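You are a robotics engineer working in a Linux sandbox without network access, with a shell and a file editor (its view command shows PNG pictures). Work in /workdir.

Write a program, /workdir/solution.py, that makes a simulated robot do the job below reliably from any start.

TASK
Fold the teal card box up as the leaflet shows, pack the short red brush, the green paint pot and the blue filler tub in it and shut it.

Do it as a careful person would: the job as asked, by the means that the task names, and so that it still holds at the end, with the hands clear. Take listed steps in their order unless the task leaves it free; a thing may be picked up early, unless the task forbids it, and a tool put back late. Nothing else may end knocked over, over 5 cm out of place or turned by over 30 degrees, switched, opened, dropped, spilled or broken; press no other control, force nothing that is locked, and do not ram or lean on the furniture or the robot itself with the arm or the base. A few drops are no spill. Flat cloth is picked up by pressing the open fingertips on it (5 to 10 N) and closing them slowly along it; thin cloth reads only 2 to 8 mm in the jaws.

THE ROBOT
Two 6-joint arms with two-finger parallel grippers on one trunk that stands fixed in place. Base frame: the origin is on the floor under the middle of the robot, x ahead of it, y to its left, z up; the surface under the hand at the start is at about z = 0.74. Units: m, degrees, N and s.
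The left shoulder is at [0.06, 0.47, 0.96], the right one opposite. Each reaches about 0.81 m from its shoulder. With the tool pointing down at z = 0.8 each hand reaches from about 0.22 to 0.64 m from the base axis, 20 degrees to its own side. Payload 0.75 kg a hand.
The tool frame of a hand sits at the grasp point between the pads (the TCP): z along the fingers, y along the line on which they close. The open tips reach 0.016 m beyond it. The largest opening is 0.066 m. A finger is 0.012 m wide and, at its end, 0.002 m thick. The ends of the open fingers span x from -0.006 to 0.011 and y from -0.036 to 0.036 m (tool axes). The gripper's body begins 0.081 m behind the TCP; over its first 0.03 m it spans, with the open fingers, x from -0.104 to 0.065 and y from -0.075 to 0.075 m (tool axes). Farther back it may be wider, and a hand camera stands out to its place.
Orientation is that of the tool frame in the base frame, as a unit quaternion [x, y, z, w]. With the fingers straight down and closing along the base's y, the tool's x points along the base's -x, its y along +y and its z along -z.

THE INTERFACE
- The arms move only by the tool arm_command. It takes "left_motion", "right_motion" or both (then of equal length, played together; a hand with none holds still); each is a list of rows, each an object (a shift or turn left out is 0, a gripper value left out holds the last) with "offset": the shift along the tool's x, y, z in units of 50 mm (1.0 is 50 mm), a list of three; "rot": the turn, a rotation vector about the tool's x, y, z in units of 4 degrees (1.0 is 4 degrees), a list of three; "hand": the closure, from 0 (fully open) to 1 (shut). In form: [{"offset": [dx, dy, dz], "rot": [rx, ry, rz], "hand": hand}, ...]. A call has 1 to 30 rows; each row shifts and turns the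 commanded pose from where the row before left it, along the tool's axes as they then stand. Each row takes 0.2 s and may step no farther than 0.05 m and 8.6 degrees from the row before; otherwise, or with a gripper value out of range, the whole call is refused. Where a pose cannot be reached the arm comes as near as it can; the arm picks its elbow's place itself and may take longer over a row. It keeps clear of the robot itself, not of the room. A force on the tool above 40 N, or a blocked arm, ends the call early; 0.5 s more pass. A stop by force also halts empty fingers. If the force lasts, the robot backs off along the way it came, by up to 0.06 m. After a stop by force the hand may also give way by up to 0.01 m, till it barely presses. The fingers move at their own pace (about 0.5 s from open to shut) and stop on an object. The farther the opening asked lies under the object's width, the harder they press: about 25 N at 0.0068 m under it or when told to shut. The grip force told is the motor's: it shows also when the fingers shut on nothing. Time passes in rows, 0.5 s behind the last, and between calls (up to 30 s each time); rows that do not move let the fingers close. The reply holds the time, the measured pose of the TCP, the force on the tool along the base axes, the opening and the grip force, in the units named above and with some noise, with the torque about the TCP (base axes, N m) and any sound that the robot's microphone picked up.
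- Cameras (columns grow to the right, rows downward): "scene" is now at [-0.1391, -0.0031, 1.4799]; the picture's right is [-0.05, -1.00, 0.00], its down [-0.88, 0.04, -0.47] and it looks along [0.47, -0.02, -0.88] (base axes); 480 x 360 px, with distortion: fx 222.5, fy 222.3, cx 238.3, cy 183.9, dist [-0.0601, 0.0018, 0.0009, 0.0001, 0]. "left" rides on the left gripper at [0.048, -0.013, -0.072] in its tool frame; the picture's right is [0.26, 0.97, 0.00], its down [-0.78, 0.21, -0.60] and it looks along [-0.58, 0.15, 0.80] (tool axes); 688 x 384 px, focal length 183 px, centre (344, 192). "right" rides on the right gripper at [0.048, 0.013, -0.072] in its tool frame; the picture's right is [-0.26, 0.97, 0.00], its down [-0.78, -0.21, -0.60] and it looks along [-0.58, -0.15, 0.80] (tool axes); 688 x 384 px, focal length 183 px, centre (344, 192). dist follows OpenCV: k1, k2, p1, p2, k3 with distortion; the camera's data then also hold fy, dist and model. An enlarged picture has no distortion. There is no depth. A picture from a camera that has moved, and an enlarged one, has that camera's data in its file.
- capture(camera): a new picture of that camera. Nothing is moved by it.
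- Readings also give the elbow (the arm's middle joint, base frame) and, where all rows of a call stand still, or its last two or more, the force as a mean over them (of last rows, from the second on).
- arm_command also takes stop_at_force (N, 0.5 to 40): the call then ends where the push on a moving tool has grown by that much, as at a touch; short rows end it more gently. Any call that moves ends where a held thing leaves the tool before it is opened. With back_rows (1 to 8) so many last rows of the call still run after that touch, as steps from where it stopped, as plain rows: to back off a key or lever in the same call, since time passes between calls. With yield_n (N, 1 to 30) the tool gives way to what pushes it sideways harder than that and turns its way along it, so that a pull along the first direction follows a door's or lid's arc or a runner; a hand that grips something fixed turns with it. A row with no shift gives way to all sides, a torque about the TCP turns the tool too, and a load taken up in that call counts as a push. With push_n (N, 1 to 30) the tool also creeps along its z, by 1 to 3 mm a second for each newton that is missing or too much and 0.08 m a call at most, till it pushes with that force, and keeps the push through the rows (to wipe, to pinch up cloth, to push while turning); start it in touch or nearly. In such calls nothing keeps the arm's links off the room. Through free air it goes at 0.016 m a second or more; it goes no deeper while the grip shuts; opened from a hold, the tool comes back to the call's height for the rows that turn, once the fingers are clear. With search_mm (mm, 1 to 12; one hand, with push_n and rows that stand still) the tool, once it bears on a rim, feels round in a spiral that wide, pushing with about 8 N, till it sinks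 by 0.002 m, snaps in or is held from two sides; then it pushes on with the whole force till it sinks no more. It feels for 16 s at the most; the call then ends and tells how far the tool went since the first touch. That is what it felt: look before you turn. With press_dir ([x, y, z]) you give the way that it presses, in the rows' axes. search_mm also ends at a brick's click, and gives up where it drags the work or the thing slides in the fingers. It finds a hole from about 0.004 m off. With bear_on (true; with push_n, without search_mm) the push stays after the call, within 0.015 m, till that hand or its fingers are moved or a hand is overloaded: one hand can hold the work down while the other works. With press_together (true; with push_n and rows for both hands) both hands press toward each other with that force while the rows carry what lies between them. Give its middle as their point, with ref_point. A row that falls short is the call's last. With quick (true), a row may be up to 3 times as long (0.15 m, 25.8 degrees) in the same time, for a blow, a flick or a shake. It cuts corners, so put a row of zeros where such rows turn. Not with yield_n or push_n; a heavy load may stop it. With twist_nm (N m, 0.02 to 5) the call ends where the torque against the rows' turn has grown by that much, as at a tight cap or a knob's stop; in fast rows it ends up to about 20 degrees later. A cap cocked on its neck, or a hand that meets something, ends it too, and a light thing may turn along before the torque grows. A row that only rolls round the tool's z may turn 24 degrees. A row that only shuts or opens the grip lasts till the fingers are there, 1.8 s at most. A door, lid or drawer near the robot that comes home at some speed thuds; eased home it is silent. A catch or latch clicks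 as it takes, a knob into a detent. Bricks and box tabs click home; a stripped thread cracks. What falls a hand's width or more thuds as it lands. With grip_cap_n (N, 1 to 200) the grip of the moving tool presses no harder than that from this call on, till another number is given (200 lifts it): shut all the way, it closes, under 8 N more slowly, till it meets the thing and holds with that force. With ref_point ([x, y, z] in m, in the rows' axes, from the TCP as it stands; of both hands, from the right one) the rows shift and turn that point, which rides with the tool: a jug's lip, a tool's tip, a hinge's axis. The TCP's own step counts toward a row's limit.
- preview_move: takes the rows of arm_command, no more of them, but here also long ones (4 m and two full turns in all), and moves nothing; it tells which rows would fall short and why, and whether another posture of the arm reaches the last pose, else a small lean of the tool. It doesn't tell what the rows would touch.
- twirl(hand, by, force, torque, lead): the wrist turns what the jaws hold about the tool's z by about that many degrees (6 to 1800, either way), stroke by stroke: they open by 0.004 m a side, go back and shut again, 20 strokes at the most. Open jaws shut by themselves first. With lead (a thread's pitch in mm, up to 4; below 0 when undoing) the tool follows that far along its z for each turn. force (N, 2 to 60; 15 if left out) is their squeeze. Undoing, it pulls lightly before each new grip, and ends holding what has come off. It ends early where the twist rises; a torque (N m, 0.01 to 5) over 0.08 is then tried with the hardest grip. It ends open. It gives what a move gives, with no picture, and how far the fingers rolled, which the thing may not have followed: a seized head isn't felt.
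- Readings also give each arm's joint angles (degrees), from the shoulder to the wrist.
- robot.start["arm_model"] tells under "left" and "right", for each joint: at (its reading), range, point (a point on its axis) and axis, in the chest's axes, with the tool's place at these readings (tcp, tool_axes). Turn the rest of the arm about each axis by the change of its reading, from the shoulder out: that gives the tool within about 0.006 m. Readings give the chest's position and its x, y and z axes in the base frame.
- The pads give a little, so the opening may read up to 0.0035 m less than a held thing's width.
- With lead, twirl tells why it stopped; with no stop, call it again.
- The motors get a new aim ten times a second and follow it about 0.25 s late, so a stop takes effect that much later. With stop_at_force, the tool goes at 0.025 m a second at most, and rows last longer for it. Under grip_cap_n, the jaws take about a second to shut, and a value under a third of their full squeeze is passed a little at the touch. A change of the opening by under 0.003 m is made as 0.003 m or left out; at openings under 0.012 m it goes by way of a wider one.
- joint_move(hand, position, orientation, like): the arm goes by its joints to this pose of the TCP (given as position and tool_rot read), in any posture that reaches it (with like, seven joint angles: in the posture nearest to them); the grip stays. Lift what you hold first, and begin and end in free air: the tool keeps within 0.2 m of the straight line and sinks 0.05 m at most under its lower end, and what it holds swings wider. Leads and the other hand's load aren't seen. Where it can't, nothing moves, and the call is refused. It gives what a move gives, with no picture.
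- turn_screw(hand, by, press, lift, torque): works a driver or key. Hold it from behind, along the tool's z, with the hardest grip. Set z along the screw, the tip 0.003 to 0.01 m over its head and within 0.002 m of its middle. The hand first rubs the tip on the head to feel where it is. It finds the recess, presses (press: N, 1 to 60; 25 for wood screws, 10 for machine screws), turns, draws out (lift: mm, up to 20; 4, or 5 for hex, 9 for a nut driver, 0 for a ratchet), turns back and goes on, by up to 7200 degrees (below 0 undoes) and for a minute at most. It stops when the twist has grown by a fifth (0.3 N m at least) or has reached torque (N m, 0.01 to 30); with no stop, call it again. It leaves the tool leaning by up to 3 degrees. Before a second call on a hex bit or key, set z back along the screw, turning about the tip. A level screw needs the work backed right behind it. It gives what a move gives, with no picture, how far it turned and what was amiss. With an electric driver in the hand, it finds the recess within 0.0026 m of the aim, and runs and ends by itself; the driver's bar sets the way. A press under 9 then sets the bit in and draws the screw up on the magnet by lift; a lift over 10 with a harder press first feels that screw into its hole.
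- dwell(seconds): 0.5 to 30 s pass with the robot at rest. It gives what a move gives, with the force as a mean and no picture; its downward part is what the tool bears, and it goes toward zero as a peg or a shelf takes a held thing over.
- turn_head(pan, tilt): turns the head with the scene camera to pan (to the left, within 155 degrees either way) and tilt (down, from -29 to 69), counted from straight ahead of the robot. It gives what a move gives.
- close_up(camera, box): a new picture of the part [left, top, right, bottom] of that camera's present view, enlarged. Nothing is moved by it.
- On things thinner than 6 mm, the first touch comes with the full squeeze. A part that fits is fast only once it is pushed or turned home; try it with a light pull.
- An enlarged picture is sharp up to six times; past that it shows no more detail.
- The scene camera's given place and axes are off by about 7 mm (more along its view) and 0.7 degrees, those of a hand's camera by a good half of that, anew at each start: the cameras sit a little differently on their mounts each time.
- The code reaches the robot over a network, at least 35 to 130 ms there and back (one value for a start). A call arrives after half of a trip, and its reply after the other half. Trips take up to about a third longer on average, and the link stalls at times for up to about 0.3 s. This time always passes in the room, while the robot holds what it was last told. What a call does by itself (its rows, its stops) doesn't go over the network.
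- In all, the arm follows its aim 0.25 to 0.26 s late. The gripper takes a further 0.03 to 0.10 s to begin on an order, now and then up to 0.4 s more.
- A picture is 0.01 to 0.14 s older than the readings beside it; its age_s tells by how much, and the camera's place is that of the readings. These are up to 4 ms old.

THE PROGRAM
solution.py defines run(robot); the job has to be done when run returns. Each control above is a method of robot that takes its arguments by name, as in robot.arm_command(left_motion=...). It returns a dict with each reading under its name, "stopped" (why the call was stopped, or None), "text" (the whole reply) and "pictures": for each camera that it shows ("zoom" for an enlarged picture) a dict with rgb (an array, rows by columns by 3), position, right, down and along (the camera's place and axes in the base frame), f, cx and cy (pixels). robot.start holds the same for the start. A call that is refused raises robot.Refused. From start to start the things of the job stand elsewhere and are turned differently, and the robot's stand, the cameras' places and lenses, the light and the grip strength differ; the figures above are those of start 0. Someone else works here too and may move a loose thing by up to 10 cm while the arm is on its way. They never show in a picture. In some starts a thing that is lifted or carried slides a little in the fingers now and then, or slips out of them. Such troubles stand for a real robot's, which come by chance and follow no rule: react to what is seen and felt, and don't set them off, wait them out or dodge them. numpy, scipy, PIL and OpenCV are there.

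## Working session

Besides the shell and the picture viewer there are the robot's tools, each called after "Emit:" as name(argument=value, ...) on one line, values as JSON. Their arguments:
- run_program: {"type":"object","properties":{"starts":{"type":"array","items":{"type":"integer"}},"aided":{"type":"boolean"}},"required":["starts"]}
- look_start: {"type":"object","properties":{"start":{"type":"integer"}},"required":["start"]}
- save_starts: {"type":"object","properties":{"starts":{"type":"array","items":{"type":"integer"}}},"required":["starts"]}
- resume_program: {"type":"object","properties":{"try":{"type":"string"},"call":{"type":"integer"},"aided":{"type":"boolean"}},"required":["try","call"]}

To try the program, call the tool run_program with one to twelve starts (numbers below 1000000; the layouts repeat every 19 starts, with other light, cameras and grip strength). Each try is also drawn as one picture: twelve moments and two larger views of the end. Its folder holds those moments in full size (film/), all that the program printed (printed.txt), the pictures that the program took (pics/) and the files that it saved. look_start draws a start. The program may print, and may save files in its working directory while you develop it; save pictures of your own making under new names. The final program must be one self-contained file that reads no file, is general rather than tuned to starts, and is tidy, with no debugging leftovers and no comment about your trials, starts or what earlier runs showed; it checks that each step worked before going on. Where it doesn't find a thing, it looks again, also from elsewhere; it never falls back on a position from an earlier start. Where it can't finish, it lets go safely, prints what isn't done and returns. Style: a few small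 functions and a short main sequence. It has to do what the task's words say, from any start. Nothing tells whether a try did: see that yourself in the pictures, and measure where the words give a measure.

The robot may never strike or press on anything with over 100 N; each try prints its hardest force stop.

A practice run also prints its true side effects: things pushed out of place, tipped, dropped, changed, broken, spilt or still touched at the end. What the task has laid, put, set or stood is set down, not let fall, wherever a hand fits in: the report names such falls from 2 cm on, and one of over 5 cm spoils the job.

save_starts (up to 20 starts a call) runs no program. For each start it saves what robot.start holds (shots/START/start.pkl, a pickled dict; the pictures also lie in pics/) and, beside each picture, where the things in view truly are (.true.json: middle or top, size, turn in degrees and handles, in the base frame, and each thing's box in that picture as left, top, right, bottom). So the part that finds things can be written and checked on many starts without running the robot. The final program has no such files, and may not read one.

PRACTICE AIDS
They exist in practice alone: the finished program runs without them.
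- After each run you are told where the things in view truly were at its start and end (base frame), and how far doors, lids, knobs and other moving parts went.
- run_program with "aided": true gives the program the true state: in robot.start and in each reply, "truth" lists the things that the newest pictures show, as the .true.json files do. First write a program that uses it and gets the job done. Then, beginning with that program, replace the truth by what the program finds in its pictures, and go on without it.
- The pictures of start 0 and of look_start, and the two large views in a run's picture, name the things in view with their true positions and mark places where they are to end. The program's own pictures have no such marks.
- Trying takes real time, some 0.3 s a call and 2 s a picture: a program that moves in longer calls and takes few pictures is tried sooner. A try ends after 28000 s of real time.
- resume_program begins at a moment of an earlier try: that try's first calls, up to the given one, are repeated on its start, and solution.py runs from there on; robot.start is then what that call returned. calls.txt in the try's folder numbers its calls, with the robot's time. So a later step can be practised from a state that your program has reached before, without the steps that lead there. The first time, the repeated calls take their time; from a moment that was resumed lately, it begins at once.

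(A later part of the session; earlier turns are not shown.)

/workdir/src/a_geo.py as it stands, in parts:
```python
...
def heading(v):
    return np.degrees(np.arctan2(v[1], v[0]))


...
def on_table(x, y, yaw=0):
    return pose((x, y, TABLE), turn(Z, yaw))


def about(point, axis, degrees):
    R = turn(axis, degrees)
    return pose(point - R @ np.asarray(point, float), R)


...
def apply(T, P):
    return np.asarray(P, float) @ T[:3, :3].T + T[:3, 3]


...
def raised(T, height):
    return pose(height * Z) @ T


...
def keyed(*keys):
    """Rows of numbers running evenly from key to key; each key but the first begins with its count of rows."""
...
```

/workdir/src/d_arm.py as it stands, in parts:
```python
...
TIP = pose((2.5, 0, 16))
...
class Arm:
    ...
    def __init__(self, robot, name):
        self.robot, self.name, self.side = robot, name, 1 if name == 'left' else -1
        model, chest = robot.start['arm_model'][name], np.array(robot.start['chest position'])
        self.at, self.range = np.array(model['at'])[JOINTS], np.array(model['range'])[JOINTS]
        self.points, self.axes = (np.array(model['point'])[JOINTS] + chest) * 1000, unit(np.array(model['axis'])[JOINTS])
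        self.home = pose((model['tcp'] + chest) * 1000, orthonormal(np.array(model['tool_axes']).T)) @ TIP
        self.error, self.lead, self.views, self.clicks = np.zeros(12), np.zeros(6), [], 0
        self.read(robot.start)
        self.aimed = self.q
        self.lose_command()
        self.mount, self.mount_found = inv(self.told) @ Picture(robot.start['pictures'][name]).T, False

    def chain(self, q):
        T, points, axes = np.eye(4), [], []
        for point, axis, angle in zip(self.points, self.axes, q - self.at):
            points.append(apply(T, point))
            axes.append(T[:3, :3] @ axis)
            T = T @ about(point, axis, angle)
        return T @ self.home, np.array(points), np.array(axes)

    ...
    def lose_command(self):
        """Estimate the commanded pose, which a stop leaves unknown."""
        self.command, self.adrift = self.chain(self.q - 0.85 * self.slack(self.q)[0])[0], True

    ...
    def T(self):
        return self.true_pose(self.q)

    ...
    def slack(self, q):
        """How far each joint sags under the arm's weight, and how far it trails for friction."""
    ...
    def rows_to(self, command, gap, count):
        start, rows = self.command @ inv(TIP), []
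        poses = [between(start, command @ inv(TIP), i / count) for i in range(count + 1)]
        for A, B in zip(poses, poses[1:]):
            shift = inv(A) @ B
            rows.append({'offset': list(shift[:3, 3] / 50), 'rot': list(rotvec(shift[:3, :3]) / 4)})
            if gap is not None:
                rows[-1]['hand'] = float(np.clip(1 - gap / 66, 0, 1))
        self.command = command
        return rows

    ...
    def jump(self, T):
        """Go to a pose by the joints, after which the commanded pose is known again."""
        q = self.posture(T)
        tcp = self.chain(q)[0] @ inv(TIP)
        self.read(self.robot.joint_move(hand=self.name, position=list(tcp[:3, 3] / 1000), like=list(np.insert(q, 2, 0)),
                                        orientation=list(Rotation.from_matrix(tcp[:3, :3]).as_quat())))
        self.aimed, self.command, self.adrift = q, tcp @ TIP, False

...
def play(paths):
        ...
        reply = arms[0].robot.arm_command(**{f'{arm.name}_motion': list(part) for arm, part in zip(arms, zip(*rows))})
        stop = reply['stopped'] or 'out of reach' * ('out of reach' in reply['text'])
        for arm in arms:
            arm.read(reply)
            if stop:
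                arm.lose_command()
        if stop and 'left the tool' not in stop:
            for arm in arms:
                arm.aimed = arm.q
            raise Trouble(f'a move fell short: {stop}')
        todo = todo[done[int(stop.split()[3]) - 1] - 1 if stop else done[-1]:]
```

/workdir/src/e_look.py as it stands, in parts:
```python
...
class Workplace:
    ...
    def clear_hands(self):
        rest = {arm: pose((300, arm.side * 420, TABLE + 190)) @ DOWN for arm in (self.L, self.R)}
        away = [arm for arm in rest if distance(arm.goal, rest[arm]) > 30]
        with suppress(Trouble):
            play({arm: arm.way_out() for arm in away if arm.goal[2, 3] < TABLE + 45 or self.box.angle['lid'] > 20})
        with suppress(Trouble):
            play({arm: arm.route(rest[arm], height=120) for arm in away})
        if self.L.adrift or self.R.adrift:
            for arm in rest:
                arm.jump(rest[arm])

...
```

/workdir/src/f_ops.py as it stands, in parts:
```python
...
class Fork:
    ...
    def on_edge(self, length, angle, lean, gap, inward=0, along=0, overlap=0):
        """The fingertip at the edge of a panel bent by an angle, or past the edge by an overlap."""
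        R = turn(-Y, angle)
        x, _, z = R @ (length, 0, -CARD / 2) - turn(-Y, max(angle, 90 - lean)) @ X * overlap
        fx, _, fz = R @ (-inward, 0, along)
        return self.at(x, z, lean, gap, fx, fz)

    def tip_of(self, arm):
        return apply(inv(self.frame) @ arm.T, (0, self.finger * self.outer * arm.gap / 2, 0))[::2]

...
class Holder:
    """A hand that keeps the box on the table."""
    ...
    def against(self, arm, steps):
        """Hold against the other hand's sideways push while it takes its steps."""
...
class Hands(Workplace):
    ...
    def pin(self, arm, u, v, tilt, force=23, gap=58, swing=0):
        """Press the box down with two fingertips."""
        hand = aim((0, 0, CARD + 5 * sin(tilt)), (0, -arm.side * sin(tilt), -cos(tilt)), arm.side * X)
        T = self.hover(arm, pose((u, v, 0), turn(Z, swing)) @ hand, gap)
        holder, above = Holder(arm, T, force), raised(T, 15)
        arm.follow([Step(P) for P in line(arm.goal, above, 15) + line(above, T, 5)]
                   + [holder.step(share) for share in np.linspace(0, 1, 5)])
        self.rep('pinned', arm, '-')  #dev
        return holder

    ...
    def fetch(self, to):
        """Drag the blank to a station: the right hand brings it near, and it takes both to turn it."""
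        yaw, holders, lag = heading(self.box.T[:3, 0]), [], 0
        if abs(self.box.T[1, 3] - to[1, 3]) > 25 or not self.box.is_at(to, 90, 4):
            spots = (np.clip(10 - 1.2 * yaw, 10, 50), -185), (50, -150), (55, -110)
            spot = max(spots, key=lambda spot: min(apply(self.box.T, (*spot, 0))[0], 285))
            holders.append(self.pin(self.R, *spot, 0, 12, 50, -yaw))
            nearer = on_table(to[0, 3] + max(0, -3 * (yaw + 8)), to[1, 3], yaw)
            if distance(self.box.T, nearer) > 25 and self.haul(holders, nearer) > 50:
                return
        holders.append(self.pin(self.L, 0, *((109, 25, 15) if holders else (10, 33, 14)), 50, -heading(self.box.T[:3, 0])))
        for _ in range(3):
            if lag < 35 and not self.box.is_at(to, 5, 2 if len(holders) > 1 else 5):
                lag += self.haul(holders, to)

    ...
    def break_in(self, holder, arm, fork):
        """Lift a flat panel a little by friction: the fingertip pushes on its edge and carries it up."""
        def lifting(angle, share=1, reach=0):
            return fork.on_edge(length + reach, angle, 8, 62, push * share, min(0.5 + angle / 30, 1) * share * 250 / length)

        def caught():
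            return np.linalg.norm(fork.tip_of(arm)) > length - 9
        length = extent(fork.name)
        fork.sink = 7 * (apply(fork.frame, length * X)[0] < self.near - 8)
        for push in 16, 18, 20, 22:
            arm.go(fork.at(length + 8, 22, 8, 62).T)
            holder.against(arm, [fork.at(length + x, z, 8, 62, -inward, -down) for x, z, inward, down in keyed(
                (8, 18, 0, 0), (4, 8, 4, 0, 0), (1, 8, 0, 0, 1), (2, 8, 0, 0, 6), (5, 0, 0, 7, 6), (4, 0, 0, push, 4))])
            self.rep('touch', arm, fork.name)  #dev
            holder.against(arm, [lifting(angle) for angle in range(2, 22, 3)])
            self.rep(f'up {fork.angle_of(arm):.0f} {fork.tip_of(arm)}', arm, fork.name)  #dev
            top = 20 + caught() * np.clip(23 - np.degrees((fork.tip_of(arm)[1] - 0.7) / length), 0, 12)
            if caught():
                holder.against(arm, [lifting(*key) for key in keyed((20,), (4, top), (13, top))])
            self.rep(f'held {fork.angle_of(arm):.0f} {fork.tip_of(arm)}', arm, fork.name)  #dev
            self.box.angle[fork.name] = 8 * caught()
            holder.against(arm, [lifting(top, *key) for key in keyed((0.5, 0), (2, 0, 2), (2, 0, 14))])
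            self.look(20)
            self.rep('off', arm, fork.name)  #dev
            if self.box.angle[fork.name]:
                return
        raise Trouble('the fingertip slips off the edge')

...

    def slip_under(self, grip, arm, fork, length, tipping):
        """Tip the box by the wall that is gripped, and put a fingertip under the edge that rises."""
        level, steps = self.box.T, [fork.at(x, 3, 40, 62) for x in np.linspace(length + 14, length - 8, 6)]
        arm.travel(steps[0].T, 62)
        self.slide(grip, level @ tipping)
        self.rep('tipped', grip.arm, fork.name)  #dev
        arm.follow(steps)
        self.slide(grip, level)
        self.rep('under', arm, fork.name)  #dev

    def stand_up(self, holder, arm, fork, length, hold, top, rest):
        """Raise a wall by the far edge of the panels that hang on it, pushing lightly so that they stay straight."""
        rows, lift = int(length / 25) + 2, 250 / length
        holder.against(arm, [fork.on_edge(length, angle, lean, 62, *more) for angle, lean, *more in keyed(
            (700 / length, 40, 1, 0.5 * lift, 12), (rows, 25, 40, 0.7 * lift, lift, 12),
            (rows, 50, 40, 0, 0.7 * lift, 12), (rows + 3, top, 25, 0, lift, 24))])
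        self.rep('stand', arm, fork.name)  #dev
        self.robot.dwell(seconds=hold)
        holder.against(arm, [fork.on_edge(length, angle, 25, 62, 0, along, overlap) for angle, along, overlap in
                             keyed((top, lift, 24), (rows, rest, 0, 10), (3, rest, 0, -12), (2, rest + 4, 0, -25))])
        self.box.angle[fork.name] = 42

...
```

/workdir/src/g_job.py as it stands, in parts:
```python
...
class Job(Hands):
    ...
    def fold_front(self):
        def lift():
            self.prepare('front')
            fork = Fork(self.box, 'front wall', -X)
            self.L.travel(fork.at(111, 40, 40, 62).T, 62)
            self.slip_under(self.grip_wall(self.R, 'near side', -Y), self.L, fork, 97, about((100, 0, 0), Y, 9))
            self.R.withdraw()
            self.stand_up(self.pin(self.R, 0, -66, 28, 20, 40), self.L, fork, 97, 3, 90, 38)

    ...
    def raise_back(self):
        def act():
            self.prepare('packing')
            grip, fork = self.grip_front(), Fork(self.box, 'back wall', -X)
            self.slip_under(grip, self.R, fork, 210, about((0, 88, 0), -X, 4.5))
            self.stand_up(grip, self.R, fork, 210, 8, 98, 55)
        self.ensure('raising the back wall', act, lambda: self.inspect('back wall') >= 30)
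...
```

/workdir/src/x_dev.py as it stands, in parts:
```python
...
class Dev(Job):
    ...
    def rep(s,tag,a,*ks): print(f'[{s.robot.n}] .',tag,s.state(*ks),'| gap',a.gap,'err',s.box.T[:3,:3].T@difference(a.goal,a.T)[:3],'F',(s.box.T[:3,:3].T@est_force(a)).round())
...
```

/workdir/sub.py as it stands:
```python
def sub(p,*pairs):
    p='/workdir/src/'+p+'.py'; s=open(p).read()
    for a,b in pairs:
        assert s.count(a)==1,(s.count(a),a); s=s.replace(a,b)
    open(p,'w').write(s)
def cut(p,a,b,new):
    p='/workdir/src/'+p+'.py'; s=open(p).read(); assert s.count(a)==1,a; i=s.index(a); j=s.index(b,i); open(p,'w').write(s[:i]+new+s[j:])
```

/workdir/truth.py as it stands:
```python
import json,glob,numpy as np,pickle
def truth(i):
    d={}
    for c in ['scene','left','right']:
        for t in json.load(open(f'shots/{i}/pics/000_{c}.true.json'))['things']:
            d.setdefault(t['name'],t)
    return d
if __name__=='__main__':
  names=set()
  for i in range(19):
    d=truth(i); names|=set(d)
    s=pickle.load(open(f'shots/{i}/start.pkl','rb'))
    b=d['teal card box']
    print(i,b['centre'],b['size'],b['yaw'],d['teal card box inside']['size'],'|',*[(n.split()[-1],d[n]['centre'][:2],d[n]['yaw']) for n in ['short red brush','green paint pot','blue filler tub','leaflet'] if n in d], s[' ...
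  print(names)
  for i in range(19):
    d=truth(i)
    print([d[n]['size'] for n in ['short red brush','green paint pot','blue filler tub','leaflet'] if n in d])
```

```bash
cd /workdir && grep -v "^TEXT" runs/060_start62/out.txt | cut -c1-180 | sed -n '/== 9/,$p' | head -40; head -30 runs/060_start62/out.txt | cut -c1-150; grep -v "^TEXT" runs/060_start60/out.txt | cut -c1-180 | tail -8
```

```text
== 9 folding the far wing up t 656.3
[327] . gripped box [376.2  -7.2   0.2] [-0.2  0.   0. ] F=90 | gap 8.4 err [ 0.2 -0.   0.2] F [-2.  3.  3.]
[334] . pinned box [346.3  69.    0.4] [ 0.1  0.  -0. ]  | gap 58.1 err [-3.8 -5.7  1.6] F [ -2.   7. -14.]
[337] . touch box [346.3  69.    0.3] [ 0.1  0.  -0. ] fW=-0 | gap 62.4 err [-9.9  6.6  4. ] F [-14.  -2.  -2.]
[338] . up 87 [1.6 4.4] box [346.8  69.    0.3] [0.1 0.  0. ] fW=0 | gap 61.7 err [-32.9  14.2  -5.2] F [-4. -1.  6.]
[338] . held 87 [1.6 4.4] box [346.8  69.    0.3] [0.1 0.  0. ] fW=0 | gap 61.7 err [-32.9  14.2  -5.2] F [-4. -1.  6.]
[340] . off box [346.8  69.1   0.2] [ 0.  -0.1  0. ] fW=0 | gap 61.4 err [-0.1 -1.   0.1] F [-1. -1.  4.]
[342] . touch box [346.8  69.1   0.2] [ 0.1 -0.   0. ] fW=0 | gap 62.3 err [-14.5   7.2   4.6] F [-13.  -2.  -6.]
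[343] . up 122 [-1.   4.3] box [347.2  69.3  -0. ] [-0.  -0.1  0. ] fW=0 | gap 61.8 err [-35.5  14.9  -5. ] F [-3.  0. -2.]
[343] . held 122 [-1.   4.3] box [347.2  69.3  -0. ] [-0.  -0.1  0. ] fW=0 | gap 61.8 err [-35.5  14.9  -5. ] F [-3.  0. -2.]
[345] . off box [348.8  70.1   0.2] [ 0.  -0.1  0. ] fW=0 | gap 61.4 err [ 0.  -2.1  1.1] F [1. 1. 0.]
[347] . touch box [352.5  70.8   0.2] [ 0.1 -0.2 -1.8] fW=0 | gap 64.8 err [ 1.4 -0.6  1.6] F [-26.  -4.   5.]
[348] . up 15 [34.6  7.9] box [355.8  70.4  -0.1] [-0.   0.  -3.4] fW=9 | gap 64.6 err [-1.6 -3.8 -2.9] F [-24.  -1.   2.]
[349] . held 164 [-13.2   5.3] box [371.5  77.1   0.4] [ 0.   0.  -2.9] fW=1 | gap 61.6 err [-44.5  16.1 -10.4] F [-3. -2.  4.]
[351] look err [ 3.6  1.3 -0.8] moved [23.6  6.9 -3.2]
[351] . off box [371.5  77.1   0.4] [ 0.   0.  -2.9] fW=1 | gap 61.6 err [ 0.9 -0.8 -1.2] F [-2. -1.  5.]
[353] . touch box [372.9  76.9   0.3] [ 0.1 -0.  -4. ] fW=1 | gap 64.9 err [ 2. -3.  2.] F [-28.  -4.   3.]
[354] . up 12 [34.5  5.8] box [376.2  76.7   0.2] [ 0.1 -0.1 -5.9] fW=6 | gap 64.8 err [-1.7 -6.4 -4.7] F [-24.   0.  -2.]
[355] . held 174 [-23.6   3.8] box [386.1  78.1   0.4] [-0.  -0.  -7.4] fW=0 | gap 61.7 err [-54.7  18.6 -11.6] F [ 1.  2. -2.]
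[357] . off box [386.1  78.1   0.4] [-0.  -0.  -7.4] fW=0 | gap 61.6 err [ 0.7 -0.6 -1. ] F [-1. -0.  2.]
folding the far wing up: the fingertip slips off the edge
[362] measured fW=21(0) at [364.2  83.7] -9.8
[368] . gripped box [377.3  70.6   0.2] [-0.2  0.  -9.2] F=90 | gap 8.4 err [ 0.3 -1.1 -1.3] F [-1.  1.  2.]
[375] . pinned box [343.5  70.2   0.1] [ 0.  -0.1  0.5]  | gap 58.6 err [-2.5 -2.7  1.3] F [ -1.   3. -19.]
[378] . under box [345.4  69.3   0.2] [ 0.1 -0.1 -0.6] fW=1 | gap 61.4 err [ 8.7 -3.8  2.1] F [-17.  -3.   4.]
[380] . top 118/104 box [347.8  68.1   0.2] [ 0.1 -0.  -1.8] fW=0 | gap 24.1 err [-11.3   2.3  -5.3] F [-1.  0. -3.]
[381] . top 122 box [347.8  68.1   0.2] [ 0.1 -0.  -1.8] fW=0 | gap 24.1 err [-12.4   4.4  -4.1] F [-1. -0. -1.]
[382] . top 110 box [347.8  68.1   0.2] [ 0.1 -0.  -1.8] fW=0 | gap 24.1 err [-11.2   5.1  -2.9] F [ 1.  2. -3.]
[383] . top 104 box [347.8  68.1   0.2] [ 0.1 -0.  -1.8] fW=0 | gap 24.1 err [-11.3   5.5  -1.2] F [ 3.  3. -4.]
[391] measured fW=18(0) at [334.2  79.3] -2.6
[397] . pinned box [348.2  66.2   0.1] [ 0.1 -0.1 -1.6]  | gap 58.4 err [-3.6 -3.8  1.5] F [ -2.   5. -16.]
[400] . under box [350.6  65.1   0.2] [ 0.1 -0.1 -2.7] fW=0 | gap 61.1 err [ 9.6 -3.7  2.1] F [-17.  -3.   4.]
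[402] . top 118/104 box [352.3  64.6   0.4] [ 0.2  0.  -3.6] fW=0 | gap 25.4 err [-11.4   3.1  -4.9] F [-1.  0. -4.]
[403] . top 117 box [352.3  64.6   0.4] [ 0.2  0.  -3.6] fW=0 | gap 25.4 err [-10.7   4.4  -4. ] F [ 1.  2. -5.]
[404] . top 107 box [352.3  64.6   0.4] [ 0.2  0.  -3.6] fW=0 | gap 25.4 err [-10.7   5.   -2.2] F [ 1.  2. -4.]
[405] . top 102 box [352.3  64.6   0.4] [ 0.2  0.  -3.6] fW=0 | gap 25.4 err [-9.8  5.6 -1.9] F [ 2.  3. -6.]
[413] measured fW=15(0) at [339.   77.5] -4.5
Traceback (most recent call last):
  File "solution.py", line 1520, in run
    try: work(d); print('ALL DONE',d.state())
correction [-12.    9.7 -13.8   0.5   0.6  -0. ] edges 213.0 311.0
== 1 locating the hands t 5.8
right mount [ 0.7  1.9 -1.4] [-0.9 -1.9  1.2  0.7 -0.3  0.2  0.3  0.1]
right view 59 [ 69.7   4.8 -40.9   9.9  12.6  11. ] [ 41.3   3.9 -33.1   6.5   8.6   9.1]
right view 243 [-50.7  28.3  15.9   0.5  -6.2   3.3] [-5.9  3.6 -4.3 -1.1 -2.   0.1]
right error [ -0.7   1.5  -0.4  10.3  -0.4 -13.5 -13.3  -2.6  -0.2  -1.3  -0.4   0. ]
left mount [ 0.9  0.2 -0.6] [ 0.5 -0.2 -0.4  0.9  0.7 -2.1 -0.9  0.5]
left view 258 [-22.    9.5  -2.9   2.4  -4.6  -3. ] [-0.   0.1 -0.1 -0.  -0.1 -0. ]
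left view 221 [ 0.6  2.2 -0.7 -0.3 -0.4  0.1] [ 0.2  0.7  0.1 -0.2 -0.   0.1]
left error [  1.5   0.    0.   -5.1   0.8  -0.4 -19.    8.5  -2.2  -0.1  -0.1   0. ]
== 2 laying the blank ready t 33.6
  == 2 putting the green pot aside t 33.6
hand sees green pot [-4.8 -4.1  0. ] yaw 0.0 nod 0.0
[28] . grip box [ 285.3 -248.7   -0.4] [  0.   -0.  -19.1]  | gap 40.2 err [ 0.1 -1.9 -0.1] F [-1.  2.  1.]
[30] . down box [ 285.3 -248.7   -0.4] [  0.   -0.  -19.1]  | gap 40.2 err [-1.3 -0.4 -0.2] F [-1.  1.  3.]
  == 2 putting the red brush aside t 47.3
hand sees red brush [-1.4 -1.5  0.3] yaw -84.7 nod 0.0
[37] . grip box [ 285.2 -248.7   -0.4] [ -0.    0.  -19.1]  | gap 16.8 err [ 0.4 -2.  -0.2] F [-1.  1.  2.]
[39] . down box [ 285.3 -248.7   -0.4] [ -0.    0.  -19.1]  | gap 16.8 err [-1.1  0.7 -1.1] F [-1.  0.  2.]
  == 2 putting the blue tub aside t 64.8
hand sees blue tub [-2.9 -0.5  0. ] yaw 0.0 nod 15.8
[46] . grip box [ 285.2 -248.7   -0.4] [  0.    0.  -19.1]  | gap 48.1 err [-1.6 -4.2 -0.6] F [-5.  3.  3.]
[48] . down box [ 285.3 -248.7   -0.4] [ -0.    0.  -19.1]  | gap 48.1 err [-0.5  0.2 -1.4] F [-4.  0.  4.]
TEXT 55 right hand out of reach, approached as far as the arm can: row 6 (row 6: the arm would meet the robot's body; short by 0.004 m and 0.0 degrees
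laying the blank ready: a move fell short: out of reach
[64] . pinned box [ 285.3 -248.7    0.1] [  0.2   0.1 -19.1]  | gap 50.3 err [-0.   0.2  3.9] F [  7.   6. -56.]
[68] look err [-0. -0.  0.] moved [ 10.1 -38.1 -13. ]
[68] . hauled box [ 289.9 -244.     0.3] [  0.   -0.1 -18.9]  | gap 50.0 err [-2.2 -1.2 -0.2] F [  0.   2. -25.]
[71] . pinned box [ 289.9 -244.1   -0.2] [ -0.   -0.2 -18.9]  | gap 50.2 err [-1.4 -5.5  1.3] F [-9. 11. -1.]
[73] look err [0.5 1.2 0.1] moved [-13.1 -21.6  -8.1]
  File "solution.py", line 1487, in ensure
    try: Job.ensure(s,what,act,done,min(tries,TRIES))
         ~~~~~~~~~~^^^^^^^^^^^^^^^^^^^^^^^^^^^^^^^^^^
  File "solution.py", line 732, in ensure
    raise Trouble(what)
<run_path>.Trouble: shutting the lid

end t 1004.7 calls 465
```

```bash
cd /workdir && cat > e.py <<'E'
from sub import *
sub('d_arm',
("self.error, self.lead, self.views, self.clicks = np.zeros(12), np.zeros(6), [], 0",
 "self.error, self.lead, self.views, self.clicks, self.overloads = np.zeros(12), np.zeros(6), [], 0, 0"),
("self.command, self.adrift = self.chain(self.q - 0.85 * self.slack(self.q)[0])[0], True",
 "self.command, self.drift = self.chain(self.q - 0.85 * self.slack(self.q)[0])[0], np.inf"),
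("self.aimed, self.command, self.adrift = q, tcp @ TIP, False","self.aimed, self.command, self.drift = q, tcp @ TIP, 0"),
("        self.command = command\n","        self.command, self.drift = command, self.drift + count\n"),
("                arm.aimed = arm.q\n","                arm.aimed, arm.overloads = arm.q, arm.overloads + (f'{arm.name} hand): the force' in stop)\n"),
)
sub('e_look',("if self.L.adrift or self.R.adrift:","if self.L.drift + self.R.drift > 300:"))
sub('f_ops',
("holder, above = Holder(arm, T, force), raised(T, 15)","holder, above = Holder(arm, T, min(force, max(23 - 2 * arm.overloads, 17))), raised(T, 15)"),
("""            nearer = on_table(to[0, 3] + max(0, -3 * (yaw + 8)), to[1, 3], yaw)
""","""            askew = max(0, -yaw - 8)
            nearer = on_table(max(to[0, 3] + askew, 322 + 3 * askew), to[1, 3], yaw)
"""),
("""        holders.append(self.pin(self.L, 0, *((109, 25, 15) if holders else (10, 33, 14)), 50, -heading(self.box.T[:3, 0])))
""","""        u = np.clip(470 - apply(self.box.T, 109 * Y)[0], -45, 0)
        spot = (u, 109, 25, 15) if holders else (0, 10, 33, 14)
        holders.append(self.pin(self.L, *spot, 50, -heading(self.box.T[:3, 0])))
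"""),
("for push in 16, 18, 20, 22:","for push in 17.5, 19, 20.5, 22:"),
("""            top = 20 + caught() * np.clip(23 - np.degrees((fork.tip_of(arm)[1] - 0.7) / length), 0, 12)
            if caught():
                holder.against(arm, [lifting(*key) for key in keyed((20,), (4, top), (13, top))])
""","""            top = 20
            for wanted, most in (23, 12), (20, 6):
                if caught():
                    start, top = top, top + np.clip(wanted - np.degrees((fork.tip_of(arm)[1] - 0.7) / length), 0, most)
                    holder.against(arm, [lifting(*key) for key in keyed((start,), (4, top), (3, top))])
                    self.rep(f'more {top:.0f} {fork.tip_of(arm)}', arm, fork.name)  #dev
"""),
("""    def slip_under(self, grip, arm, fork, length, tipping):""","""    def slip_under(self, grip, arm, fork, length, depth, tipping):"""),
("np.linspace(length + 14, length - 8, 6)]","np.linspace(length + 14, length - depth, 6)]"),
("def stand_up(self, holder, arm, fork, length, hold, top, rest):","def stand_up(self, holder, arm, fork, length, overlap, hold, top, rest):"),
("""            (700 / length, 40, 1, 0.5 * lift, 12), (rows, 25, 40, 0.7 * lift, lift, 12),
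            (rows, 50, 40, 0, 0.7 * lift, 12), (rows + 3, top, 25, 0, lift, 24))])""",
"""            (700 / length, 40, 1, 0.5 * lift, overlap), (rows, 25, 40, 0.7 * lift, lift, overlap),
            (rows, 50, 40, 0, 0.7 * lift, overlap), (rows + 3, top, 25, 0, lift, 24))])"""),
("""[fork.on_edge(length, angle, 25, 62, 0, along, overlap) for angle, along, overlap in
                             keyed((top, lift, 24), (rows, rest, 0, 10), (3, rest, 0, -12), (2, rest + 4, 0, -25))])""",
"""[fork.on_edge(length, angle, 25, 62, 0, *more) for angle, *more in
                             keyed((top, lift, 24), (rows, rest, 0, 10), (3, rest, 0, -12), (2, rest + 4, 0, -25))])"""),
)
sub('g_job',
("self.L, fork, 97, about((100, 0, 0), Y, 9))","self.L, fork, 97, 8, about((100, 0, 0), Y, 9))"),
("self.L, fork, 97, 3, 90, 38)","self.L, fork, 97, 12, 3, 90, 38)"),
("fork, 210, about((0, 88, 0), -X, 4.5))","fork, 210, 14, about((0, 88, 0), -X, 5.3))"),
("fork, 210, 8, 98, 55)","fork, 210, 18, 8, 98, 55)"),
)
E
python3 e.py && grep -n adrift src/* dry.py; ./mk 99 && (./dry.py 3 | tail -8) 
```

```text
  !! left break_in:972 platform=16 q [ 45.  53.  70.  39.  41. -77.]
  !! right go:591/sweep:998 platform=18 q [ 63.  34. 101.  -8.  35. -16.]
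  !! left sweep:999 platform=17 q [ 45.  53.  70.  39.  41. -77.]
== 10 folding the near wing up t 575.6
  !! left break_in:972 platform=17 q [ 55.  64.  47.  24.  45. -49.]
  !! right go:591/sweep:998 platform=18 q [ 54.  22. 126.  -5.  21. -32.]
  !! left sweep:999 platform=18 q [ 55.  64.  47.  24.  45. -49.]
 time 926
```

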